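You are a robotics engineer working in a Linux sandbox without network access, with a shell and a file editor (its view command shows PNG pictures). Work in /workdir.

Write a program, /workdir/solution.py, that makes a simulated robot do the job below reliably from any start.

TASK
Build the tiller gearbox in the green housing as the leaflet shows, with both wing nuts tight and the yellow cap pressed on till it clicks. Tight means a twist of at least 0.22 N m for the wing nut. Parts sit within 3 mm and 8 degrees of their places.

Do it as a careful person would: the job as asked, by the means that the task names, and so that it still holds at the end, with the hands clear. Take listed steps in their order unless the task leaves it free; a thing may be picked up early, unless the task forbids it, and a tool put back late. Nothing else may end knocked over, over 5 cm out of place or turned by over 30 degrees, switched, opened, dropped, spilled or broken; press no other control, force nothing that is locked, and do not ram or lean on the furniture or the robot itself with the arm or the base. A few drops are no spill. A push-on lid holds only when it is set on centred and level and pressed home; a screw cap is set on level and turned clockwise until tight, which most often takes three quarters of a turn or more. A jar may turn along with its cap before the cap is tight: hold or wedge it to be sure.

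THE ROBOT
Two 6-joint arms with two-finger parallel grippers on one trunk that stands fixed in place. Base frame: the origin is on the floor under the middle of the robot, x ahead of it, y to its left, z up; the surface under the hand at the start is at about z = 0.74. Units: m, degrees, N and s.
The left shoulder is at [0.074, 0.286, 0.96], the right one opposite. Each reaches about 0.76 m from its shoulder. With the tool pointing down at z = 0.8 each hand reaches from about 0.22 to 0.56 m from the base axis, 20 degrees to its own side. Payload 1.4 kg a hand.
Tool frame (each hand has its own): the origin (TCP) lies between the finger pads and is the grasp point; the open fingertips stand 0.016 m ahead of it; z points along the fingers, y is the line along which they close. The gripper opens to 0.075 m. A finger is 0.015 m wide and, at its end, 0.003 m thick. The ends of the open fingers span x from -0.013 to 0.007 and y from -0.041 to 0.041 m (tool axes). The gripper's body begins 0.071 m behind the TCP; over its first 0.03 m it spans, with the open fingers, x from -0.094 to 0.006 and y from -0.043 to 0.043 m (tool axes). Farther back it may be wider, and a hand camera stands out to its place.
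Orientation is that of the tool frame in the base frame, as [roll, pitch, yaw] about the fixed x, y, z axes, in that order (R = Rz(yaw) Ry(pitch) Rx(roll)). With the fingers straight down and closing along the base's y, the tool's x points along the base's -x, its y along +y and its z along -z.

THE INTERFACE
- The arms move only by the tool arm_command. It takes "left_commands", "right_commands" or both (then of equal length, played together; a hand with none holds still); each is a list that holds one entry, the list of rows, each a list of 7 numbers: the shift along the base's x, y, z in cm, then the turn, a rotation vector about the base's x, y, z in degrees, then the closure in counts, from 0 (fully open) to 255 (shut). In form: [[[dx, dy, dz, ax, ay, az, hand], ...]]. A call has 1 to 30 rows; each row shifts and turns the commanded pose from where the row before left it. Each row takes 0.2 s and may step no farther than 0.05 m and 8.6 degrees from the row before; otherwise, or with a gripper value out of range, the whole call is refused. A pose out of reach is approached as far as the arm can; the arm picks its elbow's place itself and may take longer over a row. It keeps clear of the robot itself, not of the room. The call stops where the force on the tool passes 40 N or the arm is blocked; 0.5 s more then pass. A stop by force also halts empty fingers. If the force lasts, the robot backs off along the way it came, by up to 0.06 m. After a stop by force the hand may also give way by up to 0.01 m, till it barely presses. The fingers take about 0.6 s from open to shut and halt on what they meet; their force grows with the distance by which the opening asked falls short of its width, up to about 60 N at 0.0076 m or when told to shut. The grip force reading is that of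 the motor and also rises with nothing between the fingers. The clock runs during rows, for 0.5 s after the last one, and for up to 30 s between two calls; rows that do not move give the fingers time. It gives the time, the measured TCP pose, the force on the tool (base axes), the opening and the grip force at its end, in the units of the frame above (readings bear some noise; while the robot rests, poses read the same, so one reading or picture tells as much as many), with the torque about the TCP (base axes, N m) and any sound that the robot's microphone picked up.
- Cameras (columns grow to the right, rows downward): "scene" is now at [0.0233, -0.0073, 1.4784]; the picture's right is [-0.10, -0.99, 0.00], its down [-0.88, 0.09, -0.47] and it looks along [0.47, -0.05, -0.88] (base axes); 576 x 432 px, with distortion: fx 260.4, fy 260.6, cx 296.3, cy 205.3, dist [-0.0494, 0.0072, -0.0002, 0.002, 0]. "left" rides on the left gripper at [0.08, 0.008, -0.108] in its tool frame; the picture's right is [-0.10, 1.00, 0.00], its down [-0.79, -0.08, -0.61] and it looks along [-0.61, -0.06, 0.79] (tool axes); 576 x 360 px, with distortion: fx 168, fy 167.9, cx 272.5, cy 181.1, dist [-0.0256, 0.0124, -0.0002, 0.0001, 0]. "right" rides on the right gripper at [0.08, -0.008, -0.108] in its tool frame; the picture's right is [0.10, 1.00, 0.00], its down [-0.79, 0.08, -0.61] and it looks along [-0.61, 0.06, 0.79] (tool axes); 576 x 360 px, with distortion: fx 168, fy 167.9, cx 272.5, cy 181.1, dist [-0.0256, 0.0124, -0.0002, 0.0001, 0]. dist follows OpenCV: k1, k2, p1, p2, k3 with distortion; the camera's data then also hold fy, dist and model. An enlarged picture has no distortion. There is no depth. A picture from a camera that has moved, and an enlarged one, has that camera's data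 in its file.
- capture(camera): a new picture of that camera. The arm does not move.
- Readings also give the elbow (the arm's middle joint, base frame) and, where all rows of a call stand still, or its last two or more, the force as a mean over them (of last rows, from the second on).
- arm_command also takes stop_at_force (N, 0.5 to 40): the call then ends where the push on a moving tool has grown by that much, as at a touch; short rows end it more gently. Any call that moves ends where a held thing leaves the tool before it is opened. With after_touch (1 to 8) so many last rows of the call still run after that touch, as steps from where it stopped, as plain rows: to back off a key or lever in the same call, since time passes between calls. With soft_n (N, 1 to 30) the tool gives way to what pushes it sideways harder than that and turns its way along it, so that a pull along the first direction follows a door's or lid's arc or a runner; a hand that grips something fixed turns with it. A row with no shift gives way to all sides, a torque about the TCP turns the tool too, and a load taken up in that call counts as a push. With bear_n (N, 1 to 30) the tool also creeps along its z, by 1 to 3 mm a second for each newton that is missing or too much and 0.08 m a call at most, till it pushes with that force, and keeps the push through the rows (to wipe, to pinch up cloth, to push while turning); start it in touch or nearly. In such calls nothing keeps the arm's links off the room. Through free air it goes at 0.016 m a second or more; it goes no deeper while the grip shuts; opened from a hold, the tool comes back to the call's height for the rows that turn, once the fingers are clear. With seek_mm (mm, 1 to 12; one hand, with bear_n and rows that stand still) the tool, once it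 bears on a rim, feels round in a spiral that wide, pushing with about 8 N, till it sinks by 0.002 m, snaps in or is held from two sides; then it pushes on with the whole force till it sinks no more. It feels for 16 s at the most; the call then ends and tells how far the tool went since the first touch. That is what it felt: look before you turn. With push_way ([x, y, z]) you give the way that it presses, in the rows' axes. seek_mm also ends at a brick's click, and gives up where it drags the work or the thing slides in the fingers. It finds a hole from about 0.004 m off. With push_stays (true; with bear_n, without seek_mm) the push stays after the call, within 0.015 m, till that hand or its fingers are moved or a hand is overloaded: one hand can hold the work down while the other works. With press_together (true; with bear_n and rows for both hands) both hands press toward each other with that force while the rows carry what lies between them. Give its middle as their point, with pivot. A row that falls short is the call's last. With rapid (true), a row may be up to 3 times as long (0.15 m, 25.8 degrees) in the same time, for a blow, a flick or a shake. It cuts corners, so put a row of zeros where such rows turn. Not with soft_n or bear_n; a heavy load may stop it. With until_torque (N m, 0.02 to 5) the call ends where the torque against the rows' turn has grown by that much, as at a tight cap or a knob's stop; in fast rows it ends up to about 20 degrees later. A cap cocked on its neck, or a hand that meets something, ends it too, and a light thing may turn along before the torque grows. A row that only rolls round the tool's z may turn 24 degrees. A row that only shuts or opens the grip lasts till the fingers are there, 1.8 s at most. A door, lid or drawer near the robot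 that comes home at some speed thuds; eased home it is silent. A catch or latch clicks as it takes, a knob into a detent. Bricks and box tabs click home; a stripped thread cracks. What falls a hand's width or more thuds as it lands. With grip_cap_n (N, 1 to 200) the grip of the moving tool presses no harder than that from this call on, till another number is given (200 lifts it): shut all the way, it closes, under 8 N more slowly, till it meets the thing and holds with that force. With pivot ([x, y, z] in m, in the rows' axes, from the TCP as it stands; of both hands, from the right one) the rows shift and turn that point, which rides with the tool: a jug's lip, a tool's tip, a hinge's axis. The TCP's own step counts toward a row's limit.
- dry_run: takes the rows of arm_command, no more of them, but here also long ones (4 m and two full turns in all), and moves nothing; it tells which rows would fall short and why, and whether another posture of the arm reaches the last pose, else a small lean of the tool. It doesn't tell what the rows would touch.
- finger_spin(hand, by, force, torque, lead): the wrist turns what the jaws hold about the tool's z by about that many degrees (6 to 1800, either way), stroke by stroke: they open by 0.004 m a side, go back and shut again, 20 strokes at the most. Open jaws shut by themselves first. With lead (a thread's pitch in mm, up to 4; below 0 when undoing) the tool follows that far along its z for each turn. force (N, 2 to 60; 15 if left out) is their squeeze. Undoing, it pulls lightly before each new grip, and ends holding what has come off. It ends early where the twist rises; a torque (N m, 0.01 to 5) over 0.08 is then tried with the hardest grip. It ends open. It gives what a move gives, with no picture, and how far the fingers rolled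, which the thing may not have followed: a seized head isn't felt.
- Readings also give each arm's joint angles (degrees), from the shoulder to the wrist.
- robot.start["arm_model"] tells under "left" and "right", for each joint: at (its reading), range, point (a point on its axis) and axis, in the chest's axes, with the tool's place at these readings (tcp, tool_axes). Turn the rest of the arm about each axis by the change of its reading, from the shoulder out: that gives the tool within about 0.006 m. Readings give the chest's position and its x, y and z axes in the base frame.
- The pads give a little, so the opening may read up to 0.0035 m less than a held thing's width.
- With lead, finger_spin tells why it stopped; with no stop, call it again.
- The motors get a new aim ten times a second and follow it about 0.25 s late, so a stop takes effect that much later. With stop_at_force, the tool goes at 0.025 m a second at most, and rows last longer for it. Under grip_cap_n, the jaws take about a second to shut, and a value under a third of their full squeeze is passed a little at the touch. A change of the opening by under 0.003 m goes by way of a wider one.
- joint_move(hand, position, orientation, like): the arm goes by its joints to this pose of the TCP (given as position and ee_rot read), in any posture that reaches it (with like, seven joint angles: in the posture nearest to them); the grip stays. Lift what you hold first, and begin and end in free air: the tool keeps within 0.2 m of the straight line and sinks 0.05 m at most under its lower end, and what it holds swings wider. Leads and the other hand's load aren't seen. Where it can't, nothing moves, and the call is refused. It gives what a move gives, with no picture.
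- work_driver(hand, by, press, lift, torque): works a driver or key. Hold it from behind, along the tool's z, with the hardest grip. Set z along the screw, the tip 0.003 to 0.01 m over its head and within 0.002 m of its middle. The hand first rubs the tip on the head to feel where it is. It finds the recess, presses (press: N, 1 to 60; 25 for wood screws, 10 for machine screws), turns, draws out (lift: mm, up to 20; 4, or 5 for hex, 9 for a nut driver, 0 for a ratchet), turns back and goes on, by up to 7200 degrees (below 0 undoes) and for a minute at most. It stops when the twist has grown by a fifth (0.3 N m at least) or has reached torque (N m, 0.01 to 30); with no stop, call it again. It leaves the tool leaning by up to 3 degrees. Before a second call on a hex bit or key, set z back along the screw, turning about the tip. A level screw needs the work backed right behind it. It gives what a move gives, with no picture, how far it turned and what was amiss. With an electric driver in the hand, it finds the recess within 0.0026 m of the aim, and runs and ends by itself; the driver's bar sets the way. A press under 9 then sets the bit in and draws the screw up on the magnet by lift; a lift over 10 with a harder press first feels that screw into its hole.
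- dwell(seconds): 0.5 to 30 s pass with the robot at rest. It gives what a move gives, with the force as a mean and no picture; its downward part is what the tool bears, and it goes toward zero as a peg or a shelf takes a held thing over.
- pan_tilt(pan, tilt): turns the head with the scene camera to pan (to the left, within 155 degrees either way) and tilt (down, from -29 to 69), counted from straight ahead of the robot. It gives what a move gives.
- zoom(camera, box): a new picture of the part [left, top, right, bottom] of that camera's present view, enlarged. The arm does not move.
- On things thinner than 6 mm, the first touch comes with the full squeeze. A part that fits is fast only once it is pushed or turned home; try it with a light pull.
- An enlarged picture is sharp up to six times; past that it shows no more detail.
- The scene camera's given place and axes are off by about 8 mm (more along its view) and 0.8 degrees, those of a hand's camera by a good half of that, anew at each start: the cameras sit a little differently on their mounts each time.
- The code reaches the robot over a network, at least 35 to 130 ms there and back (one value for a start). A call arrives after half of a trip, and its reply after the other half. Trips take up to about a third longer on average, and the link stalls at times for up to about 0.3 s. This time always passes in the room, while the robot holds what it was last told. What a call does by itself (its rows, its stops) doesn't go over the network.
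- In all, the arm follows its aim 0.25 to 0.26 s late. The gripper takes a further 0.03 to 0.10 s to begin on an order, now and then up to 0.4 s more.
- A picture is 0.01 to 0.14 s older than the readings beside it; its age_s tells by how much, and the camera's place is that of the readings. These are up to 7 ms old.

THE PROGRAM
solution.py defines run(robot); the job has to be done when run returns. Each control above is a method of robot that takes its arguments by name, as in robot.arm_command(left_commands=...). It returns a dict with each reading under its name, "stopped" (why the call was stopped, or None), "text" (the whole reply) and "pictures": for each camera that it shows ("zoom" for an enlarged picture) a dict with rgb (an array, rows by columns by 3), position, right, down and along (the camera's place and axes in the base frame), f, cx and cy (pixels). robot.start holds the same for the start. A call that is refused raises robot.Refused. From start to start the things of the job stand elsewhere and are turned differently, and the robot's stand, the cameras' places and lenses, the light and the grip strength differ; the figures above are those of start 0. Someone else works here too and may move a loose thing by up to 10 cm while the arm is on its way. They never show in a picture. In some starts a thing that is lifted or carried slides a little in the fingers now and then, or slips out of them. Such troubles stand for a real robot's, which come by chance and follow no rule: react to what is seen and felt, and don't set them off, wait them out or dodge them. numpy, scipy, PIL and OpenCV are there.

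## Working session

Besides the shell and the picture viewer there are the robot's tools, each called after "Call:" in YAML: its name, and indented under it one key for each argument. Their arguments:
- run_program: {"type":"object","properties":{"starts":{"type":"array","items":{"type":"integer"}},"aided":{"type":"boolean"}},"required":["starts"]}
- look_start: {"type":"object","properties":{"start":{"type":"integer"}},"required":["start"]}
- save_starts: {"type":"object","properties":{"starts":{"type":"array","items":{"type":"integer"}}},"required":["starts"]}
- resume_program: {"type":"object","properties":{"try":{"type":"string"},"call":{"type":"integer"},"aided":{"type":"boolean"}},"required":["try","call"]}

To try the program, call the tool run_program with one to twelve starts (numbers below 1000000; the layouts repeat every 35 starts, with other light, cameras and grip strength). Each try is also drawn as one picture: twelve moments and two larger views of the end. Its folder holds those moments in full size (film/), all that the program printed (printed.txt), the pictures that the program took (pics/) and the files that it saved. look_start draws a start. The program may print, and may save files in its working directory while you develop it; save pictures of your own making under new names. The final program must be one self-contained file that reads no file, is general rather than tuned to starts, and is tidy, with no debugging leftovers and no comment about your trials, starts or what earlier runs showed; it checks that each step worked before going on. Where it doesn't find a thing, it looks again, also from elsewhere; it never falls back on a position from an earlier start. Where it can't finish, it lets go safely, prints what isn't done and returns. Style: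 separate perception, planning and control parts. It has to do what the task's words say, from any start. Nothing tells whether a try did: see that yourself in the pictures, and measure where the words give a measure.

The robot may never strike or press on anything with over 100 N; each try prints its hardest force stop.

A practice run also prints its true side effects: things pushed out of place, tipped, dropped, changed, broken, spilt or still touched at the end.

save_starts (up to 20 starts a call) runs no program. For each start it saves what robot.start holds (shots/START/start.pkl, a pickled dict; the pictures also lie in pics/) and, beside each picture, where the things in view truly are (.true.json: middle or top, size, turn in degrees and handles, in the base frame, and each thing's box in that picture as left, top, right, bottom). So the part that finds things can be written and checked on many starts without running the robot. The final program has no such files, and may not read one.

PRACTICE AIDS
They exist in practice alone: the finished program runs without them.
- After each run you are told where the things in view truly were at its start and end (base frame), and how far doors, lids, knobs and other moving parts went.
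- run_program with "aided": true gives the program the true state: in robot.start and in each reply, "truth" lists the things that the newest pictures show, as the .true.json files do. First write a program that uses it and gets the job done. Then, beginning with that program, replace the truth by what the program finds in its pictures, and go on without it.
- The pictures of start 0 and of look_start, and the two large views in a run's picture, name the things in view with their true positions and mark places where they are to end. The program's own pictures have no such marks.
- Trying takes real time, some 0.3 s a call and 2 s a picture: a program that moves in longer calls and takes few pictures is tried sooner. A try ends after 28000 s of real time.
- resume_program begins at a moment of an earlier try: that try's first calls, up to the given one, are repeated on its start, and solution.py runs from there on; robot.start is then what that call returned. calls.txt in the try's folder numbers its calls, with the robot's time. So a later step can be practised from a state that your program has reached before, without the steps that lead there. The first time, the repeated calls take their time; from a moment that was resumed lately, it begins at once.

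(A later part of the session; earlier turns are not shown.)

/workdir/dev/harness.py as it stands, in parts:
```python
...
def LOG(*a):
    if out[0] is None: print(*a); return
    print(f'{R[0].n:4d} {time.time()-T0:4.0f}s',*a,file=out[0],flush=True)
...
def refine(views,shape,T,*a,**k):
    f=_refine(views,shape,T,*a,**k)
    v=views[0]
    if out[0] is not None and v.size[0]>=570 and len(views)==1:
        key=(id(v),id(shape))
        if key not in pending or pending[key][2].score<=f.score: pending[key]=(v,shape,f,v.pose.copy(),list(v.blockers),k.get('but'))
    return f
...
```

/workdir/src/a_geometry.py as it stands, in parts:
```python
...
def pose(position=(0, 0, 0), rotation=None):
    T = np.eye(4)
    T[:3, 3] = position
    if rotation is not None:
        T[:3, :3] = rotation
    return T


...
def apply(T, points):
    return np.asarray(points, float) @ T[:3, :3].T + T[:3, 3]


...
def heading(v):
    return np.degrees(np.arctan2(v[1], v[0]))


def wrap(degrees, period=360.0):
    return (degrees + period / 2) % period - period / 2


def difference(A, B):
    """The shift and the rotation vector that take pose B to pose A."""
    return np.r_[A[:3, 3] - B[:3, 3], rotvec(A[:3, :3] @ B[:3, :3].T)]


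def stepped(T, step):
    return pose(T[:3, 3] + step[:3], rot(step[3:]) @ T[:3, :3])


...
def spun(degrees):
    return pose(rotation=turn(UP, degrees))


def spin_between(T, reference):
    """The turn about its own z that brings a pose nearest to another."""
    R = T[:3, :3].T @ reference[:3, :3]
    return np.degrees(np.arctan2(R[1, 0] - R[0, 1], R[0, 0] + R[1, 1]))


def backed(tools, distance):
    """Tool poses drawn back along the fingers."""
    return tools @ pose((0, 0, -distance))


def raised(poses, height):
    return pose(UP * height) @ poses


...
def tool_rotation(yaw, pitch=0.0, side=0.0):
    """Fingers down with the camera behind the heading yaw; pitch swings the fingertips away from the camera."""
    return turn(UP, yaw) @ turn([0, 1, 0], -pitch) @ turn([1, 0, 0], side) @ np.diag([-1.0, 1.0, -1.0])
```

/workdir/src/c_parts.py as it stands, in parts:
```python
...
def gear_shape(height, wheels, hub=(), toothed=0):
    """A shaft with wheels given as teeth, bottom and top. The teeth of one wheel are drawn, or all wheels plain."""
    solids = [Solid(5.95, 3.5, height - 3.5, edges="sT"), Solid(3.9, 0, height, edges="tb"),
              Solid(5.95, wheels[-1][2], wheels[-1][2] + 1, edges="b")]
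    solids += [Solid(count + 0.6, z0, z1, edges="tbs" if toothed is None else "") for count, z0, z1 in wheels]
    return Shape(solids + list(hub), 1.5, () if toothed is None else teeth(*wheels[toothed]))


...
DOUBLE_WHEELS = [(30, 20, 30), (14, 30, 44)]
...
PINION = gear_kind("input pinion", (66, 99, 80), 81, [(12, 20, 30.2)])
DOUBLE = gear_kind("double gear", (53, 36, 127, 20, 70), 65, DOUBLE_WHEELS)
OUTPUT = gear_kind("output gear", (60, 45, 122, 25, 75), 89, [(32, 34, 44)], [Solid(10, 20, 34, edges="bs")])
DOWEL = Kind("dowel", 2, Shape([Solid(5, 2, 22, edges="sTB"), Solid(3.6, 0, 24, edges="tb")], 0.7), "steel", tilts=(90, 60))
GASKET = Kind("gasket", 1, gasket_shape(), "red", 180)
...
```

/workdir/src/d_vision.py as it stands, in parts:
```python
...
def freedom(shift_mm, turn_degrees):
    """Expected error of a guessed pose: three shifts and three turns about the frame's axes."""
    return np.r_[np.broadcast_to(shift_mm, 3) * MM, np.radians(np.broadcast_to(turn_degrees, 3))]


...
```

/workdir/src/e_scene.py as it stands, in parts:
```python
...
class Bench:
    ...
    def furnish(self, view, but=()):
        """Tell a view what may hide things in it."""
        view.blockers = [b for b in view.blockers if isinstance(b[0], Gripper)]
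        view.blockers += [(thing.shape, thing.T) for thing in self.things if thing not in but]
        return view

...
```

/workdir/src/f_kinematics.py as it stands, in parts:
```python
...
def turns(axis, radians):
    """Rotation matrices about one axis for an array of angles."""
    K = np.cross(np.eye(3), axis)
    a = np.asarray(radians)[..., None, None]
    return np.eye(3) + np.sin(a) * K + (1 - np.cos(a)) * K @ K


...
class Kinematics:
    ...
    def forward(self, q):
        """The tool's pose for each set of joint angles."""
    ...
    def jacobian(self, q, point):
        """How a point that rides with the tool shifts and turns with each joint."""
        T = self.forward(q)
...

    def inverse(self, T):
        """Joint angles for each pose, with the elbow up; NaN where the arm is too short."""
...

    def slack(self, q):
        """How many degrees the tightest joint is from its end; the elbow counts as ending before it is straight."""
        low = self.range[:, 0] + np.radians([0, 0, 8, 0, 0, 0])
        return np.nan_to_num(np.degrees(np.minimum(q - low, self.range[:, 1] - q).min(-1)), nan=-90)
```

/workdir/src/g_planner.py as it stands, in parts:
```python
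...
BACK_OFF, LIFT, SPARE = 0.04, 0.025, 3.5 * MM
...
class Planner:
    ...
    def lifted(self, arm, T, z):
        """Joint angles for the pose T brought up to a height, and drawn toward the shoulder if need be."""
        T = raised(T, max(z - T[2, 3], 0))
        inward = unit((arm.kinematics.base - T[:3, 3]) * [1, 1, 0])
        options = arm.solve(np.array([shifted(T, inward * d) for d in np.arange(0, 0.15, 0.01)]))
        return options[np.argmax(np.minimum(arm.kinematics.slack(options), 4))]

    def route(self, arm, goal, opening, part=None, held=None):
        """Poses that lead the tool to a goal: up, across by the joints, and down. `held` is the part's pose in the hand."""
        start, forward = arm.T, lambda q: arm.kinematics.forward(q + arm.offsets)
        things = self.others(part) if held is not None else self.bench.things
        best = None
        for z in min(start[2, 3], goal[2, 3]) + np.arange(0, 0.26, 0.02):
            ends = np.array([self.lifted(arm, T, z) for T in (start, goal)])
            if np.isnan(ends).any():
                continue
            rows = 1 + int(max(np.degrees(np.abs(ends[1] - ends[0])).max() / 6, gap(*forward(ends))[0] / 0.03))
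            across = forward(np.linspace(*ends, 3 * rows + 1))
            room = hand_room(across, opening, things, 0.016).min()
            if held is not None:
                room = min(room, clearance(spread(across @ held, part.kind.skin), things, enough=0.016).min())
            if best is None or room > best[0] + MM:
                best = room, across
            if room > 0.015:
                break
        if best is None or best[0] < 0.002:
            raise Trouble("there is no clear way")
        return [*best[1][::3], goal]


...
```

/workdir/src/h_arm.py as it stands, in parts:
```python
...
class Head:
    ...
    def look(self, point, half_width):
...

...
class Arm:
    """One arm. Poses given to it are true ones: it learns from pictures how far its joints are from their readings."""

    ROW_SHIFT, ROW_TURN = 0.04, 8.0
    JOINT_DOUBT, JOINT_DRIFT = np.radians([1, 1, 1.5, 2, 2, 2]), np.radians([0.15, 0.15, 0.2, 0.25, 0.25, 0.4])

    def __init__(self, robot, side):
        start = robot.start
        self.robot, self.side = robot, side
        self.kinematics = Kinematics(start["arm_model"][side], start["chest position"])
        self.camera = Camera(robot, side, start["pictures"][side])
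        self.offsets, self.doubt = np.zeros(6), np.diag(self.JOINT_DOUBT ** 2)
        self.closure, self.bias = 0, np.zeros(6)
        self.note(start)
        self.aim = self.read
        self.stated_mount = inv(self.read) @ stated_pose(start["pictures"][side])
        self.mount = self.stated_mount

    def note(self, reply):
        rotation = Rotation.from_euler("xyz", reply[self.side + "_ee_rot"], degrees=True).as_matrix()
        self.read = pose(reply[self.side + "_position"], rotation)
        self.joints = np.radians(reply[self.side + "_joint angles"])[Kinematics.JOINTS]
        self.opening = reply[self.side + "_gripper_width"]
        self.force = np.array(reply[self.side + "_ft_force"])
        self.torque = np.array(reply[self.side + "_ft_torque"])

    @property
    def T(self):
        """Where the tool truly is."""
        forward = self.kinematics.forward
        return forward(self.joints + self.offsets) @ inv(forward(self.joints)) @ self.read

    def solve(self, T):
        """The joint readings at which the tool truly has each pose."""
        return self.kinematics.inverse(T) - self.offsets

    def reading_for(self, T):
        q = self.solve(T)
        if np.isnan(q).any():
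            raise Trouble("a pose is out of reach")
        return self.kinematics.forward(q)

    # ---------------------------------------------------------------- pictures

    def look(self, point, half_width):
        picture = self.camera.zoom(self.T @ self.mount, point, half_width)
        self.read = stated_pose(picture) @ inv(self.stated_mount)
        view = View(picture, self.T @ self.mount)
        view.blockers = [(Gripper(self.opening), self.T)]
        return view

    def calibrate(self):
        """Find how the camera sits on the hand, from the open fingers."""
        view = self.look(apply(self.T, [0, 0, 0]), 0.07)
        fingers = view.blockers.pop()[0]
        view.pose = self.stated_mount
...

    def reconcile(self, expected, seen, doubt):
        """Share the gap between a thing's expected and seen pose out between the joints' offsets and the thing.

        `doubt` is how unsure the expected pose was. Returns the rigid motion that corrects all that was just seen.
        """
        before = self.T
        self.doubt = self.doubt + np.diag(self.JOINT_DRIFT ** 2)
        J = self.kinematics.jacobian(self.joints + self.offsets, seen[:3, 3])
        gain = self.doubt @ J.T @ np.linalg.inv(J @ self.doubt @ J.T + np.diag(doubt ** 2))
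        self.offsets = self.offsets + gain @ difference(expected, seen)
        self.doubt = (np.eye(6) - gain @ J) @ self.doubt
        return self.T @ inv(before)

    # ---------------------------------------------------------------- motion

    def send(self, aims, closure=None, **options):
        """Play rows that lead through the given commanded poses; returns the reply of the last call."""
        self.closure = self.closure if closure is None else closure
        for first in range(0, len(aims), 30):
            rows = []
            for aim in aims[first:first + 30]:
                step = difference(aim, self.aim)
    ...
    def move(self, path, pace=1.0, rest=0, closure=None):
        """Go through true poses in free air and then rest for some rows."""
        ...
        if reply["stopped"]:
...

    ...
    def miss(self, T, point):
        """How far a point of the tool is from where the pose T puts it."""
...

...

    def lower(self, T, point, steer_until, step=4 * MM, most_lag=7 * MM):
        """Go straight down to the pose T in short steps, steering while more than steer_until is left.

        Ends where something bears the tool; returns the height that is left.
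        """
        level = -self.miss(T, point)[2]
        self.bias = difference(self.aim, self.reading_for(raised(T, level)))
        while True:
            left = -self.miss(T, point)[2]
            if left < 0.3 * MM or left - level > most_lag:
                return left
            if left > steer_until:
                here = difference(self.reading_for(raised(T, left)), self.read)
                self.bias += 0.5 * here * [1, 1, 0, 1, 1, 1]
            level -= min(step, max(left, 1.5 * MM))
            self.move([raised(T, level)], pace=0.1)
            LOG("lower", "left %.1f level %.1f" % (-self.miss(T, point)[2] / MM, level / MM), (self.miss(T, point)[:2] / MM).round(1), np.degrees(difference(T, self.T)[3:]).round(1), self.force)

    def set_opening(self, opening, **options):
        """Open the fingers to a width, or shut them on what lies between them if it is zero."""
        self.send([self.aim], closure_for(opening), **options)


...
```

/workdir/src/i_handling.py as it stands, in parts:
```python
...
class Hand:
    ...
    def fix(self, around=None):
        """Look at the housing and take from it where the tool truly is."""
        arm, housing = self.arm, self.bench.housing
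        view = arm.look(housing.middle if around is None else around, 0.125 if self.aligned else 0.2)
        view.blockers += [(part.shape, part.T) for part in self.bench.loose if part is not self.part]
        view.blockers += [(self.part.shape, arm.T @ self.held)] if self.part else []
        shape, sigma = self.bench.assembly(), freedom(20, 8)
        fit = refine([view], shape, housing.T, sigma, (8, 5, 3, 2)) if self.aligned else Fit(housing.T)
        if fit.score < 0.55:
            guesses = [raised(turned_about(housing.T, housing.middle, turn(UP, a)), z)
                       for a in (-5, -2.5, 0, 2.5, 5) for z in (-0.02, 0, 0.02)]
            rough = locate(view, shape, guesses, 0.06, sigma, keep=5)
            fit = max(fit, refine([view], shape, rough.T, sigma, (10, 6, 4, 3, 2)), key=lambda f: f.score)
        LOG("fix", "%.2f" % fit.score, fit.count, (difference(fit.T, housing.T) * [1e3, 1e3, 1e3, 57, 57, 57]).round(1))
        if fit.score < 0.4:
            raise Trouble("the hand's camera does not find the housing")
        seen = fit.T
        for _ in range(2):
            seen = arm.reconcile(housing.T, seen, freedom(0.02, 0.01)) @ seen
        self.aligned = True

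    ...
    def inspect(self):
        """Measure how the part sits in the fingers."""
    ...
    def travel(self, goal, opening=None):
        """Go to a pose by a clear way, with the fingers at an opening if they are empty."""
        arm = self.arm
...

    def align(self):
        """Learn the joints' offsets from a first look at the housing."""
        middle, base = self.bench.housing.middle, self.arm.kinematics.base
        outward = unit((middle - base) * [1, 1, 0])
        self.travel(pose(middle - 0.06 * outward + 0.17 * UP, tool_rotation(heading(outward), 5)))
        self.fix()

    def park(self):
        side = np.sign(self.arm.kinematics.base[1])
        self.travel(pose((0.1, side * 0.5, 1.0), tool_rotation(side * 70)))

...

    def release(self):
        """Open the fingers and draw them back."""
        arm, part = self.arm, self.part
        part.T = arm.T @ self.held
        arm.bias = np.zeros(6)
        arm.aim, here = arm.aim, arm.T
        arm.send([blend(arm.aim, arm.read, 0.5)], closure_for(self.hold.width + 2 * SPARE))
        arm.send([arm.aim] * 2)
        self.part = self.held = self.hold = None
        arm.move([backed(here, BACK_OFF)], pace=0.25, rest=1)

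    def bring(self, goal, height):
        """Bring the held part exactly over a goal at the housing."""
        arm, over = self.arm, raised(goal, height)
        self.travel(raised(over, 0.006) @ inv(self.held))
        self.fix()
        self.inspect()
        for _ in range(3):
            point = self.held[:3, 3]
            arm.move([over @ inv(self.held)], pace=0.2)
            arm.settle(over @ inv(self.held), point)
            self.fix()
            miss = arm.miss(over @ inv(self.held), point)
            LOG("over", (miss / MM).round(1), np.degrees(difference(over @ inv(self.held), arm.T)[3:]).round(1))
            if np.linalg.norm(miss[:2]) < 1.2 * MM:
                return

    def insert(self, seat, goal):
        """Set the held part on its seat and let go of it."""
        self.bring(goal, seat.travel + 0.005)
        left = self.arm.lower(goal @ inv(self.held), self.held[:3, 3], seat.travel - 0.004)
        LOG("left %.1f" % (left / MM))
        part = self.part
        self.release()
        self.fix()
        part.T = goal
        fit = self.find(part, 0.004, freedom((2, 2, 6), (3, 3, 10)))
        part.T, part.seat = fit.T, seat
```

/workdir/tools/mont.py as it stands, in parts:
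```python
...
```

Call:
run_program:
  starts: [0]
  aided: true

```text
start 0: the program ran to its end; ended at 145 s after 112 calls; force stops 0; side effects: gb input is still touched; picture: runs/008_start0/film.png
truly, at the start (base frame, m): flanged bush middle [0.613, -0.437, 0.751], turned -56.0 degrees; flanged bush middle [0.378, -0.419, 0.76], turned -111.0 degrees; flanged bush middle [0.444, -0.296, 0.76], turned -59.0 degrees; input pinion middle [0.557, -0.012, 0.78], turned -153.0 degrees; double gear middle [0.497, -0.174, 0.772], turned 179.0 degrees; output gear middle [0.305, -0.421, 0.793], turned 76.0 degrees; dowel pin middle [0.317, -0.194, 0.752], turned 98.0 degrees; dowel pin middle [0.339, -0.307, 0.761], turned -165.0 degrees; red housing gasket middle [0.3, 0.23, 0.758], turned -90.0 degrees; gear cover middle [0.541, 0.228, 0.761], turned -177.0 degrees; wing nut middle [0.232, -0.143, 0.749], turned 73.0 degrees; wing nut middle [0.559, -0.254, 0.749], turned -111.0 degrees; yellow blanking cap middle [0.498, -0.052, 0.751], turned -104.0 degrees
truly, at the end (base frame, m): flanged bush middle [0.419, -0.108, 0.765], turned -44.0 degrees; flanged bush middle [0.42, -0.061, 0.765], turned 30.0 degrees; flanged bush middle [0.42, -0.02, 0.765], turned 91.0 degrees; input pinion middle [0.557, -0.013, 0.781], turned -153.0 degrees; double gear middle [0.497, -0.174, 0.772], turned 179.0 degrees; output gear middle [0.305, -0.421, 0.793], turned 76.0 degrees; dowel pin middle [0.317, -0.194, 0.752], turned 98.0 degrees; dowel pin middle [0.339, -0.307, 0.761], turned -165.0 degrees; red housing gasket middle [0.3, 0.23, 0.758], turned -90.0 degrees; gear cover middle [0.541, 0.228, 0.761], turned -177.0 degrees; wing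 nut middle [0.232, -0.143, 0.749], turned 73.0 degrees; wing nut middle [0.559, -0.254, 0.749], turned -111.0 degrees; yellow blanking cap middle [0.498, -0.052, 0.751], turned -104.0 degrees; gearbox leaflet middle [0.754, -0.179, 0.873], turned -91.0 degrees
~~^^^^^^^^^^^^^^^^^
  File "solution.py", line 42, in work
    hand.pick(part,t); hand.insert(seat,t.goal)
    ~~~~~~~~~^^^^^^^^
  File "/workdir/src/i_handling.py", line 112, in pick
    arm.move([raised(arm.T, LIFT)], pace=0.2, rest=1)
    ~~~~~~~~^^^^^^^^^^^^^^^^^^^^^^^^^^^^^^^^^^^^^^^^^
  File "/workdir/src/h_arm.py", line 158, in move
    aims = self.rows_through([self.reading_for(T) for T in path], pace)
                              ~~~~~~~~~~~~~~~~^^^
  File "/workdir/src/h_arm.py", line 88, in reading_for
    raise Trouble("a pose is out of reach")
gen.Trouble: a pose is out of reach
```

```bash
cd /workdir; cut -c1-170 runs/008_start0/out.txt | head -100; rm -f view/*; ls runs/008_start0/dbg | head -20
```

```text
   2    3s left True [-1.405 -1.393 -3.734]
   4    6s right True [ 2.9   -0.385  0.472]
  11   13s housing [ 0.418 -0.078  0.74 ] -89.43208367758834 offset [-0.005 -0.007 -0.   ] 13
  11   13s CHECKPOINT 11 
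  11   16s PLAN input bush right cost 0.8 [ 0.439 -0.303  0.76 ] pick z [ 0.  0. -1.] place x [ 0.01 -1.    0.  ]
  13   21s fix 0.85 1007 [ 0.8  1.3 -3.4 -1.7  0.8  1.3]
  15   25s find bush 0.64 198 [-2.8  5.2  3.  -0.4 -0.3 -0. ]
  17   26s find bush 0.49 202 [ 0.3  1.1 -1.1  1.9  0.9  0. ]
  21   28s at grip [ 0.2 -0.   0.9]
  22   29s gripped 24.0 of 25.6
  24   31s held bush 0.47 165 [-1.6 -0.  -1.1  0.1 -0.  -0. ]
  27   41s fix 0.84 640 [ 7.2  2.1  8.2 -0.1 -1.   0.1]
  28   43s held bush 0.65 174 [ 1.1 -0.2 -2.3  0.2 -2.3 -0.2]
  30   45s fix 0.83 656 [ 0.1  0.2  0.9 -0.1  0.1 -0. ]
  30   45s over [0.4 0.6 0.9] [-0.7  0.5 -0.2]
  31   46s lower left 15.2 level 14.6 [-0.4 -1.4] [-0.2 -0.4  0. ] [-1.3 -2.2  0. ]
  32   47s lower left 10.6 level 10.6 [-0.  -0.6] [ 0.   0.1 -0. ] [ 4.5  3.9 -1.7]
  33   48s lower left 7.7 level 6.6 [ 0.2 -0. ] [-0.1  0.1 -0. ] [ 0.6 -0.1 -0.7]
  34   48s lower left 6.3 level 2.6 [-0.5 -0.5] [-0.2  0.2 -0. ] [-0.4  1.   1.6]
  35   49s lower left 5.8 level -1.4 [-0.7 -0.4] [-0.2  0.2 -0. ] [0.  1.3 4.6]
  35   49s left 5.8
  39   52s fix 0.82 659 [ 1.   0.3 -0.  -0.   0.3  0.1]
  40   53s find bush 0.68 185 [-0.4 -0.3  2.4  1.2  0.2 -0. ]
  40   53s CHECKPOINT 40 input bush
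  40   54s PLAN middle bush right cost 0.8 [ 0.373 -0.426  0.76 ] pick z [ 0.  0. -1.] place x [ 0.01 -1.    0.  ]
  43   59s find bush 0.69 172 [-15.5  15.4  -4.6  -0.3   0.5   0. ]
  45   61s find bush 0.63 173 [-1.8  1.8  0.9  0.2 -0.3  0. ]
  47   62s at grip [0.1 0.  0.5]
  48   63s gripped 24.8 of 25.6
  50   65s held bush 0.58 168 [-0.9 -0.   0.4  0.  -0.5 -0.1]
  53   72s fix 0.83 556 [ 2.2  1.   1.1  0.7 -1.1 -0.1]
  54   73s held bush 0.60 168 [ 0.1 -0.  -0.2  0.   0.1  0. ]
  61   77s fix 0.82 557 [ 1.  -0.8 -0.2  0.1 -0.2 -0.2]
  61   77s over [-0.5 -0.7  0.2] [-0.1  0.2 -0.3]
  62   78s lower left 18.2 level 15.3 [ 0.5 -1.4] [-0.1  0.  -0.3] [ 0.8  0.6 -1.1]
  63   79s lower left 16.3 level 11.3 [-0.5 -1.6] [-0.   0.  -0.1] [-1.7 -2.  -1.1]
  64   80s lower left 13.3 level 7.3 [ 0.1 -0.6] [ 0.1 -0.2 -0.1] [-1.5 -1.3  0.3]
  65   80s lower left 7.4 level 3.3 [ 0.7 -0.4] [-0.   0.  -0.1] [0.1 0.5 0. ]
  66   81s lower left 5.6 level -0.7 [ 0.  -0.8] [-0.1  0.1 -0.1] [-0.9  0.6 -0.8]
  67   82s lower left 2.8 level -4.7 [-0.4 -0.8] [-0.2  0.2 -0. ] [ 2.4  2.4 -0.4]
  67   82s left 2.8
  71   85s fix 0.82 571 [-1.1  0.7  0.1 -0.   0.1  0.1]
  72   86s find bush 0.73 143 [ 0.   2.8 -2.5  0.3 -0.  -0. ]
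  72   86s CHECKPOINT 72 middle bush
  72   86s PLAN output bush right cost 1.9 [ 0.608 -0.444  0.751] pick z [ 0.336 -0.065 -0.94 ] place x [-0.94  -0.009 -0.342]
  74   89s find bush 0.64 208 [ 0.8  3.5  1.4 -0.8 -0.2 -0. ]
  76   91s find bush 0.61 211 [ 1.7  0.3  0.2  0.  -0.5  0. ]
  80   92s at grip [ 0.8 -0.4  1.4]
  81   93s gripped 24.4 of 25.6
  83   95s held bush 0.61 177 [-2.6  0.  -1.8 -0.1 -0.2  0.2]
  85  102s fix 0.78 683 [-7.1 -2.3 -3.9 -0.1  0.6 -0.2]
  86  104s held bush 0.56 179 [-0.  -0.1  0.1  0.1 -0.1 -0.2]
  93  110s fix 0.78 650 [ 0.  -0.3  0.5  0.1  0.1 -0.1]
  93  110s over [ 0.4 -0.2  1.8] [ 0.2 -0.1  0.1]
  94  111s lower left 16.4 level 13.7 [-1.2 -0.6] [-0.1  0.4  0. ] [1.4 0.2 0.9]
  95  112s lower left 14.9 level 9.7 [-0.9 -0.8] [-0.2  0.6  0. ] [-1.2  0.   1.3]
  96  113s lower left 10.5 level 5.7 [-0.4 -0.4] [-0.   0.2  0.1] [-0.5 -0.8  0. ]
  97  113s lower left 6.0 level 1.7 [ 0.7 -0.2] [ 0.1 -0.1 -0.3] [ 0.  -0.5  0.1]
  98  114s lower left 4.7 level -2.3 [ 0.8 -0.1] [ 0.2 -0.2 -0.3] [-1.4 -1.4  2.8]
  99  115s lower left 4.5 level -6.3 [ 1.  -0.1] [ 0.2 -0.3 -0.4] [-2.5 -0.8  4.5]
  99  115s left 4.5
 103  118s fix 0.78 675 [-0.3  1.  -1.   0.  -0.1  0.2]
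 104  119s find bush 0.65 176 [-0.6  0.   1.6  0.1 -1.   0. ]
 104  119s CHECKPOINT 104 output bush
 104  120s PLAN input pinion right cost 2.3 [ 0.552 -0.019  0.78 ] pick z [ 0.422 -0.022 -0.906] place x [-0.78  -0.461 -0.423]
 106  123s find input pinion 0.64 242 [11.   0.2  6.7  0.   0.6 -0. ]
 108  125s find input pinion 0.61 241 [ 3.5 -0.4  1.1  0.1 -0.3 -0. ]
 111  126s at grip [-0.3  0.1  0.3]
 112  127s gripped 11.3 of 11.9
 112  127s Traceback (most recent call last):
  File "/workdir/dev/harness.py", line 63, in guarded
    try: fn()
         ~~^^
  File "solution.py", line 47, in go
    state=setup(robot); h.checkpoint(state); work(state,SEATS[:4])
                                             ~~~~^^^^^^^^^^^^^^^^^
  File "solution.py", line 42, in work
    hand.pick(part,t); hand.insert(seat,t.goal)
    ~~~~~~~~~^^^^^^^^
  File "/workdir/src/i_handling.py", line 112, in pick
    arm.move([raised(arm.T, LIFT)], pace=0.2, rest=1)
    ~~~~~~~~^^^^^^^^^^^^^^^^^^^^^^^^^^^^^^^^^^^^^^^^^
  File "/workdir/src/h_arm.py", line 158, in move
    aims = self.rows_through([self.reading_for(T) for T in path], pace)
                              ~~~~~~~~~~~~~~~~^^^
  File "/workdir/src/h_arm.py", line 88, in reading_for
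    raise Trouble("a pose is out of reach")
gen.Trouble: a pose is out of reach

0002.jpg
0004.jpg
0013.jpg
0015.jpg
0017.jpg
0024.jpg
0027.jpg
0028.jpg
0030.jpg
0039.jpg
0040.jpg
0043.jpg
0045.jpg
0050.jpg
0053.jpg
0054.jpg
0061.jpg
0071.jpg
0072.jpg
0074.jpg
```

```bash
cd /workdir; d=runs/008_start0/dbg; python3 tools/mont.py view/a.png 3 0.8 $d/0017.jpg $d/0024.jpg $d/0027.jpg $d/0028.jpg $d/0040.jpg $d/0072.jpg
```

```text
(no output)
```

View /workdir/view/a.png

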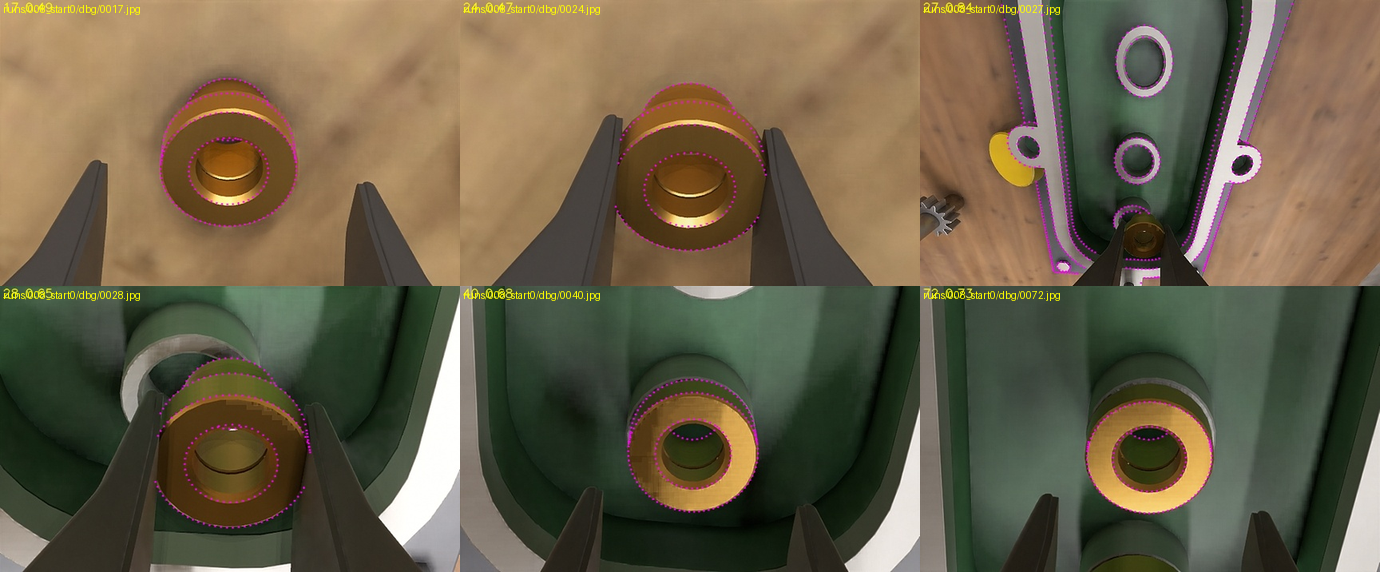

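```bash
cd /workdir; rm -f view/*; python3 - <<'E'
import cv2,numpy as np
ims=[]
for n in (17,45,28,86,72,104):
    im=cv2.imread(f'runs/008_start0/my/{n:04d}_right.png'); d=cv2.imread(f'runs/008_start0/dbg/{n:04d}.jpg').astype(int)
    m=np.argwhere((d[:,:,0]>200)&(d[:,:,2]>200)&(d[:,:,1]<90)); c=((m.min(0)+m.max(0))//2)
    y=int(np.clip(c[0]-125,0,110)); x=c[1]-110
    ims.append(cv2.resize(im[y:y+250,x:x+220],None,fx=2,fy=2,interpolation=cv2.INTER_CUBIC))
cv2.imwrite('view/a.png',np.vstack([np.hstack(ims[:3]),np.hstack(ims[3:])]))
E
cat dev/modelfit.py | head -60
```

```text
from vis import *
use(globals(),'/workdir/src/a_*.py');use(globals(),'/workdir/dev/old_b_solids.py');use(globals(),'/workdir/src/d_*.py')
def split(b): return b if isinstance(b,tuple) else (b,())
def mk(b,step=1.5): return Shape(split(b)[0],step,split(b)[1])
def samples(solids,ref,eye,step=1.5*MM):
    P=[];Tn=[];own=[];dz=[]
    solids,lines=split(solids); ref,lines0=split(ref)
    if len(lines):
        A=np.array(lines,float).reshape(-1,2,3)*MM; A0=np.array(lines0,float).reshape(-1,2,3)*MM
        n=np.maximum(1,(np.linalg.norm(A0[:,1]-A0[:,0],axis=1)/step).astype(int)); i=np.repeat(np.arange(len(A)),n); t=np.concatenate([(np.arange(k)+.5)/k for k in n])
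        d=A[i,1]-A[i,0]; P.append(A[i,0]+t[:,None]*d); Tn.append(d/np.linalg.norm(d,axis=1,keepdims=True)); own+=[-1]*len(i); dz+=[0]*len(i)
    for k,(s,s0) in enumerate(zip(solids,ref)):
        for key in 'tbij':
            if key not in s.edges: continue
            rad,rad0=(s.r,s0.r) if key in 'tb' else (s.bore,s0.bore)
            if rad0<=0: continue
            z=s.z1 if key in 'ti' else s.z0
            p,t=s.rim(rad,z,step,s0.rim_counts(rad0,step)); P.append(p);Tn.append(t); own+=[k]*len(p); dz+=[-1 if key in 'ti' else 1]*len(p)
        if 's' in s.edges and len(s0.outline(eye[1],step)):
            n=len(s0.outline(eye[1],step))//2
            p=s.outline(eye[0],(s.z1-s.z0)/(n+0.5))
            if len(p)!=2*n: p=s0.outline(eye[1],step)
            P.append(p);Tn.append(np.tile(UP,(len(p),1))); own+=[k]*len(p); dz+=[0]*len(p)
    return np.vstack(P),np.vstack(Tn),np.array(own),np.array(dz)
def fit_model(build,par,free,obs,spans=(6,4,3,2,2),sig=None,psig=3.0):
    """obs: list of [view,T]; T is refined in place."""
    par=dict(par); par0=dict(par); sig=freedom(20,10) if sig is None else sig
    T0=[o[1].copy() for o in obs]
    for span in spans:
        ref=build(par); sh=mk(ref); nf=len(free); n=nf+6*len(obs); Js=[];pl=[];cl=[]
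        for k,(v,T) in enumerate(obs):
            eye=apply(inv(T),v.eye); P,Tn,own,dz=samples(ref,ref,(eye,eye))
            ok=~sh.hides(P,eye)&v.sees(apply(T,P))
            Q=P.copy(); Q[:,2]+=dz*0.3*MM
            for j,s in enumerate(split(ref)[0]): ok&=(own==j)|(own<0)|(s.distance(Q)>-0.1*MM)
            W=apply(T,P[ok]); px=v.project(W); al=v.project(W+Tn[ok]@T[:3,:3].T*1e-4)-px; al/=np.linalg.norm(al,axis=1,keepdims=True); nr=np.c_[-al[:,1],al[:,0]]
            place,clear=v.edge_candidates(px,nr,span)
            J=np.zeros((len(px),n))
            for j,name in enumerate(free):
                q=dict(par); q[name]+=0.01
                J[:,j]=((v.project(apply(T,samples(build(q),ref,(eye,eye))[0][ok]))-px)*nr).sum(1)/0.01
            p=apply(inv(v.pose),W); sl=(np.c_[nr,-(nr*p[:,:2]).sum(1)/p[:,2]]*v.f/p[:,2:])@v.pose[:3,:3].T
            J[:,nf+6*k:nf+6*k+6]=np.c_[sl,np.cross(W-T[:3,3],sl)]
            Js.append(J);pl.append(place);cl.append(clear)
        J=np.vstack(Js);place=np.vstack(pl);clear=np.vstack(cl)
        tie=np.diag(np.r_[np.full(nf,1/psig**2),np.tile(1/sig**2,len(obs))])
        off=np.r_[[par[k]-par0[k] for k in free],np.concatenate([np.r_[o[1][:3,3]-t[:3,3],rotvec(o[1][:3,:3]@t[:3,:3].T)] for o,t in zip(obs,T0)])]
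        st=np.zeros(n); idx=np.arange(len(J))
        for width in np.geomspace(span*.7,max(span*.3,.8),6):
            miss=place-(J@st)[:,None]; w=clear/(1+(miss/width)**2)**2; b=w.argmax(1); w=w[idx,b]/width**2
            H=J.T@(J*w[:,None])+tie; st=np.linalg.solve(H,J.T@(w*place[idx,b])-tie@off)
        for j,name in enumerate(free): par[name]+=st[j]
        for k,o in enumerate(obs):
            d=st[nf+6*k:nf+6*k+6]; o[1]=shifted(turned_about(o[1],o[1][:3,3],rot(d[3:])),d[:3])
    sd=np.sqrt(np.diag(np.linalg.inv(H)))
    print(' '.join(f'{k}={par[k]:.2f}({sd[j]:.2f})' for j,k in enumerate(free)))
    return parTraceback (most recent call last):
  File "<stdin>", line 5, in <module>
    return umr_minimum(a, axis, None, out, keepdims, initial, where)
ValueError: zero-size array to reduction operation minimum which has no identity
```

View /workdir/view/a.png

```text
The path /workdir/view/a.png does not exist. Please provide a valid path.
```

```bash
cd /workdir; rm -f view/*; python3 - <<'E'
import cv2,numpy as np
ims=[]
for n in (17,45,28,86,72,104):
    im=cv2.imread(f'runs/008_start0/my/{n:04d}_right.png'); d=cv2.imread(f'runs/008_start0/dbg/{n:04d}.jpg').astype(int)
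    m=np.argwhere((d[:,:,0]-im[:,:,0]>45)[20:]); c=((m.min(0)+m.max(0))//2)+[20,0]
    y=int(np.clip(c[0]-125,0,110)); x=int(np.clip(c[1]-110,0,350))
    ims.append(cv2.resize(im[y:y+250,x:x+220],None,fx=2,fy=2,interpolation=cv2.INTER_CUBIC))
cv2.imwrite('view/a.png',np.vstack([np.hstack(ims[:3]),np.hstack(ims[3:])]))
E
```

```text
(no output)
```

View /workdir/view/a.png

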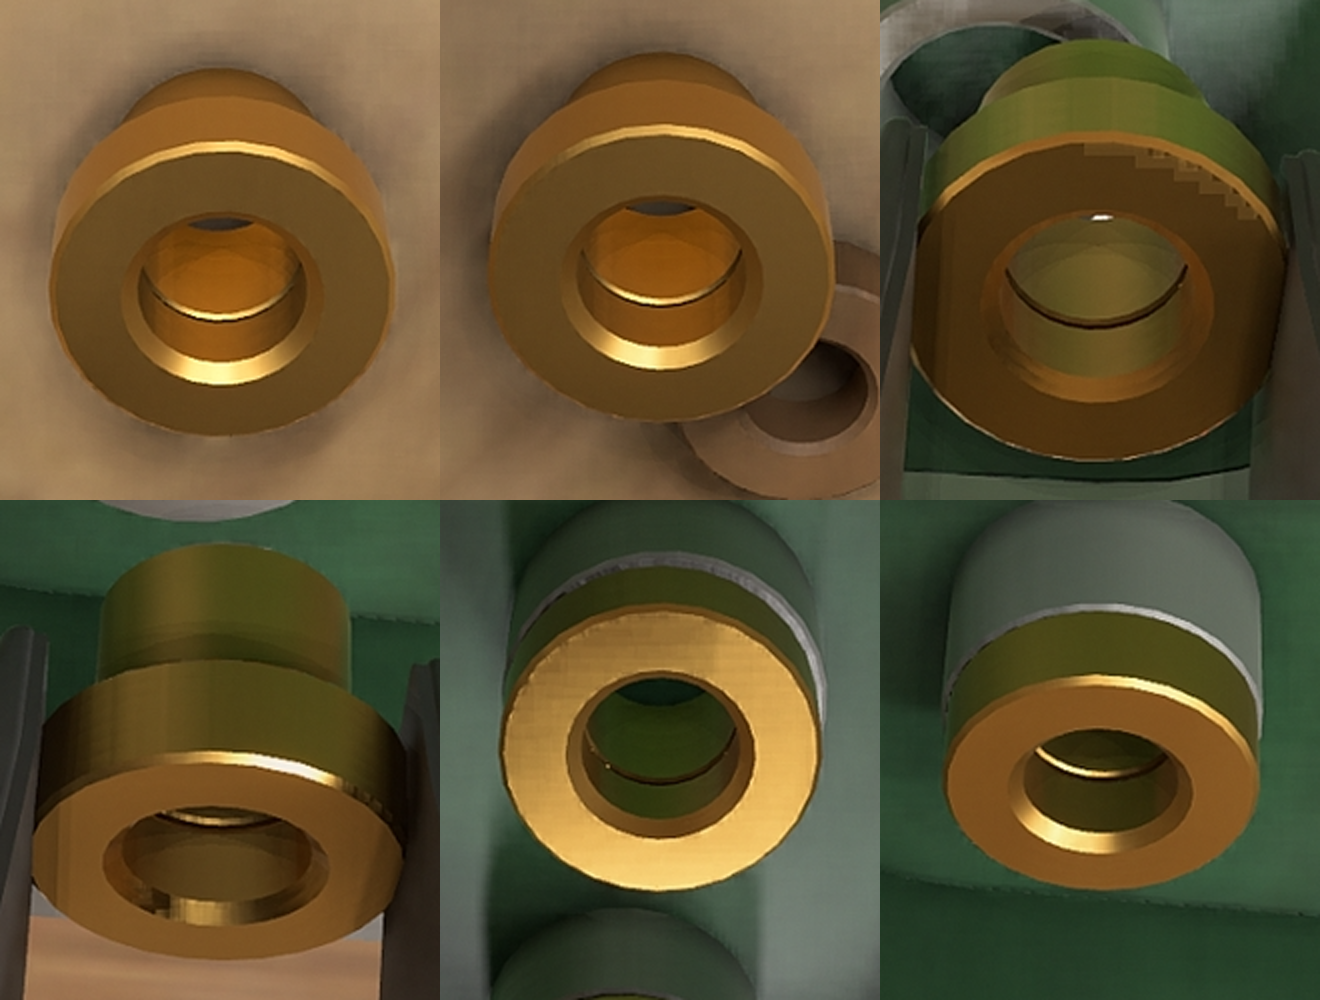

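```bash
cd /workdir; cat > dev/ed.py <<'E'
def sub(fn,a,b,n=1):
    fn='/workdir/'+fn; s=open(fn).read(); assert a in s,(fn,a); open(fn,'w').write(s.replace(a,b,n))
def between(fn,a,b,new):
    """replace from the start of a up to (not including) b; b=None: to the end"""
    fn='/workdir/'+fn; s=open(fn).read(); i=s.index(a); j=len(s) if b is None else s.index(b,i+1); open(fn,'w').write(s[:i]+new+s[j:])
E
python3 - <<'E'
import sys; sys.path.insert(0,'/workdir/dev')
from ed import *
between('src/f_kinematics.py','    def slack',None,'''    def slack(self, q):
        """How many degrees the tightest joint is from its end; 2 mm of spare reach count as a degree."""
        upper, fore = self.points[2] - self.points[1], self.points[3] - self.points[2]
        span = np.linalg.norm(upper + turns(self.axes[1], q[..., 2] - self.at[2]) @ fore, axis=-1)
        spare = (np.linalg.norm(upper) + np.linalg.norm(fore) - span) / (2 * MM)
        joints = np.degrees(np.minimum(q - self.range[:, 0], self.range[:, 1] - q).min(-1))
        return np.nan_to_num(np.minimum(joints, spare), nan=-90)
''')
sub('src/h_arm.py','''    JOINT_DOUBT, JOINT_DRIFT = np.radians([1, 1, 1.5, 2, 2, 2]), np.radians([0.15, 0.15, 0.2, 0.25, 0.25, 0.4])
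''','''    DOUBT = np.r_[np.radians([1, 1, 1.5, 2, 2, 2]), freedom((9, 9, 3), (0.25, 0.25, 0.8))]
    PLAY = np.radians([0.15, 0.15, 0.2, 0.35, 0.35, 0.5])
''')
sub('src/h_arm.py','''        self.offsets, self.doubt = np.zeros(6), np.diag(self.JOINT_DOUBT ** 2)
''','''        self.errors, self.doubt, self.play = np.zeros(12), np.diag(self.DOUBT ** 2), np.zeros(6)
''')
between('src/h_arm.py','    @property\n    def T','    def reading_for','''    @property
    def offsets(self):
        return self.errors[:6] + self.play

    @property
    def frame(self):
        """Where the robot's base frame lies in the frame of the survey."""
        return stepped(np.eye(4), self.errors[6:])

    def true_pose(self, q):
        return self.frame @ self.kinematics.forward(q + self.offsets)

    @property
    def T(self):
        """Where the tool truly is."""
        return self.true_pose(self.joints) @ inv(self.kinematics.forward(self.joints)) @ self.read

    def solve(self, T):
        """The joint readings at which the tool truly has each pose."""
        return self.kinematics.inverse(inv(self.frame) @ T) - self.offsets

''')
between('src/h_arm.py','    def reconcile','    # ---------------------------------------------------------------- motion','''    def reconcile(self, expected, seen, doubt):
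        """Share the gap between a thing's expected and seen pose out between the arm and the thing.

        The arm's share goes to its lasting errors (joint offsets and base frame) and to the play of the moment.
        `doubt` is how unsure the expected pose was. Returns the motion that corrects all that was just seen.
        """
        before, point = self.T, seen[:3, 3]
        by_joints = self.kinematics.jacobian(self.joints + self.offsets, apply(inv(self.frame), point))
        by_frame = np.eye(6)
        by_frame[:3, 3:] = np.cross(np.eye(3), point).T
        J, play = np.c_[by_joints, by_frame], by_joints * self.PLAY ** 2
        trust = np.linalg.inv(J @ self.doubt @ J.T + play @ by_joints.T + np.diag(doubt ** 2))
        pull = trust @ (difference(expected, seen) + by_joints @ self.play)
        self.errors, self.play = self.errors + self.doubt @ J.T @ pull, play.T @ pull
        self.doubt = self.doubt - self.doubt @ J.T @ trust @ J @ self.doubt + np.diag((0.03 * self.DOUBT) ** 2)
        return self.T @ inv(before)

''')
sub('src/g_planner.py',"start, forward = arm.T, lambda q: arm.kinematics.forward(q + arm.offsets)","start = arm.T")
sub('src/g_planner.py',"gap(*forward(ends))","gap(*arm.true_pose(ends))")
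sub('src/g_planner.py',"across = forward(np","across = arm.true_pose(np")
sub('src/i_handling.py','''        seen = fit.T
        for _ in range(2):
            seen = arm.reconcile(housing.T, seen, freedom(0.02, 0.01)) @ seen
''','''        arm.reconcile(housing.T, fit.T, freedom(0.02, 0.01))
''')
between('src/i_handling.py','    def align','    def park','''    def align(self):
        """Learn the arm's errors from looks at the housing in several postures."""
        middle, base = self.bench.housing.middle, self.arm.kinematics.base
        for yaw, pitch in ((45, 0), (0, 25), (-45, 10)):
            R = tool_rotation(heading(middle - base) + yaw * np.sign(base[1]), pitch)
            goal = pose(middle + 0.17 * UP + R[:, 0] * [0.03, 0.03, 0] - R[:, 2] * [0.13, 0.13, 0], R)
            self.travel(self.arm.true_pose(self.planner.lifted(self.arm, goal, 0)))
            self.fix()

''')
sub('src/g_planner.py',"np.minimum(arm.kinematics.slack(options), 4)","np.minimum(arm.kinematics.slack(options), 5)")
between('src/h_arm.py','    def lower','    def set_opening','''    def lower(self, T, point, steer_until, most_lag=11 * MM):
        """Go straight down toward the pose T until something bears the tool; returns the height that is left.

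        The steps are short and steered while more than steer_until is left.
        """
        left = level = -self.miss(T, point)[2]
        self.bias = difference(self.aim, self.reading_for(raised(T, level)))
        while left - level < most_lag and left > -5 * MM:
            if left > steer_until:
                self.bias += 0.5 * difference(self.reading_for(raised(T, left)), self.read) * [1, 1, 0, 1, 1, 1]
            level -= 3.5 * MM if left > steer_until else 7 * MM
            self.move([raised(T, level)], pace=0.1)
            left = -self.miss(T, point)[2]
            LOG("lower", "left %.1f level %.1f" % (left / MM, level / MM), (self.miss(T, point)[:2] / MM).round(1), np.degrees(difference(T, self.T)[3:]).round(1), self.force)
        return left

''')
between('src/i_handling.py','    def release','    def bring','''    def release(self):
        """Open the fingers and draw them back."""
        arm, part = self.arm, self.part
        part.T, here = arm.T @ self.held, arm.T
        arm.bias = np.zeros(6)
        arm.move([raised(here, -2 * MM)], pace=0.2)
        arm.set_opening(self.hold.width + 2 * SPARE)
        self.part = self.held = self.hold = None
        arm.move([backed(here, BACK_OFF)], pace=0.25, rest=1)

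    def mesh(self, seat, goal):
        """The goal with the held gear turned so that its teeth fall between those of the gear before it."""
        if seat.kind not in (DOUBLE, OUTPUT):
            return goal
        before = next(part for part in self.bench.parts if part.kind is (PINION if seat.kind is DOUBLE else DOUBLE))
        (shape, there), here = ((PINION.shape, 12), 30) if seat.kind is DOUBLE else ((DOUBLE_TOP, 14), 32)
        view = self.bench.furnish(self.arm.look(before.middle, 0.05), [before, self.part])
        view.blockers.append((self.part.shape, self.arm.T @ self.held))
        fits = [refine([view], shape, before.T @ spun(a), freedom((1.5, 1.5, 1), (2, 2, 6)), (4, 3, 2))
                for a in np.arange(6) * 60 / there]
        fit = max(fits, key=lambda f: f.score)
        line = self.bench.housing.T
        wanted = 180 + 180 / here + spin_between(fit.T, line) * there / here
        LOG("mesh", [round(f.score, 2) for f in fits], fit.count, "phase %.1f" % wrap(-spin_between(fit.T, line), 360 / there))
        return goal @ spun(wrap(wanted + spin_between(goal, line), 360 / here))

''')
sub('src/i_handling.py','''    def bring(self, goal, height):''','''    def bring(self, seat, goal):''')
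sub('src/i_handling.py','''        arm, over = self.arm, raised(goal, height)
        self.travel(raised(over, 0.006) @ inv(self.held))
        self.fix()
        self.inspect()
''','''        arm, height = self.arm, seat.travel + 0.005
        self.travel(raised(goal, height + 0.006) @ inv(self.held))
        self.fix()
        self.inspect()
        goal = self.mesh(seat, goal)
        over = raised(goal, height)
''')
sub('src/i_handling.py','''< 1.2 * MM:
                return
''','''< 1.2 * MM:
                break
        return goal
''')
sub('src/i_handling.py',"self.bring(goal, seat.travel + 0.005)","goal = self.bring(seat, goal)")
sub('src/c_parts.py','DOWEL = Kind','DOUBLE_TOP = gear_shape(65, DOUBLE_WHEELS, toothed=1)\nDOWEL = Kind')
sub('solution.py','SEATS[:4]','SEATS[:10]')
E
python3 dev/t3.py 0
```

```text
0 [ 0.424 -0.064] 12s bus:r0.8/0 bus:r0.8/0 bus:r2.8/25 inp:r3.0/30 dou:r0.7/0 out:r0.7/0 dow:r0.8/0 dow:r0.8/0 gas:l1.1/5 cov:l1.9/20 win:l3.0/5 win:NONE[ 0.559 -0.254]t0 cap:r3.2/5
```

Call:
run_program:
  starts: [0]
  aided: true

```text
start 0: the program ran to its end; ended at 175 s after 155 calls; force stops 0; side effects: gb lay is still touched; picture: runs/009_start0/film.png
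truly, at the start (base frame, m): flanged bush middle [0.613, -0.437, 0.751], turned -56.0 degrees; flanged bush middle [0.378, -0.419, 0.76], turned -111.0 degrees; flanged bush middle [0.444, -0.296, 0.76], turned -59.0 degrees; input pinion middle [0.557, -0.012, 0.78], turned -153.0 degrees; double gear middle [0.497, -0.174, 0.772], turned 179.0 degrees; output gear middle [0.305, -0.421, 0.793], turned 76.0 degrees; dowel pin middle [0.317, -0.194, 0.752], turned 98.0 degrees; dowel pin middle [0.339, -0.307, 0.761], turned -165.0 degrees; red housing gasket middle [0.3, 0.23, 0.758], turned -90.0 degrees; gear cover middle [0.541, 0.228, 0.761], turned -177.0 degrees; wing nut middle [0.232, -0.143, 0.749], turned 73.0 degrees; wing nut middle [0.559, -0.254, 0.749], turned -111.0 degrees; yellow blanking cap middle [0.498, -0.052, 0.751], turned -104.0 degrees
truly, at the end (base frame, m): flanged bush middle [0.42, -0.108, 0.765], turned -103.0 degrees; flanged bush middle [0.42, -0.062, 0.765], turned -30.0 degrees; flanged bush middle [0.421, -0.019, 0.765], turned -44.0 degrees; input pinion middle [0.421, -0.019, 0.797], turned 151.0 degrees; double gear middle [0.496, -0.174, 0.779], turned 179.0 degrees; output gear middle [0.305, -0.421, 0.793], turned 76.0 degrees; dowel pin middle [0.317, -0.194, 0.752], turned 98.0 degrees; dowel pin middle [0.339, -0.307, 0.761], turned -165.0 degrees; red housing gasket middle [0.3, 0.23, 0.758], turned -90.0 degrees; gear cover middle [0.541, 0.228, 0.761], turned -177.0 degrees; wing nut middle [0.232, -0.143, 0.749], turned 73.0 degrees; wing nut middle [0.559, -0.254, 0.749], turned -111.0 degrees; yellow blanking cap middle [0.498, -0.052, 0.751], turned -104.0 degrees; gearbox leaflet middle [0.754, -0.179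, 0.873], turned -91.0 degrees; gear grease tin middle [0.8, -0.49, 0.787], turned -82.0 degrees
py", line 63, in guarded
    try: fn()
         ~~^^
  File "solution.py", line 47, in go
    state=setup(robot); h.checkpoint(state); work(state,SEATS[:10])
                                             ~~~~^^^^^^^^^^^^^^^^^^
  File "solution.py", line 42, in work
    hand.pick(part,t); hand.insert(seat,t.goal)
    ~~~~~~~~~^^^^^^^^
  File "/workdir/src/i_handling.py", line 113, in pick
    self.inspect()
    ~~~~~~~~~~~~^^
  File "/workdir/src/i_handling.py", line 66, in inspect
    raise Lost("the " + part.kind.name + " is not in the fingers")
gen.Lost: the double gear is not in the fingers
```

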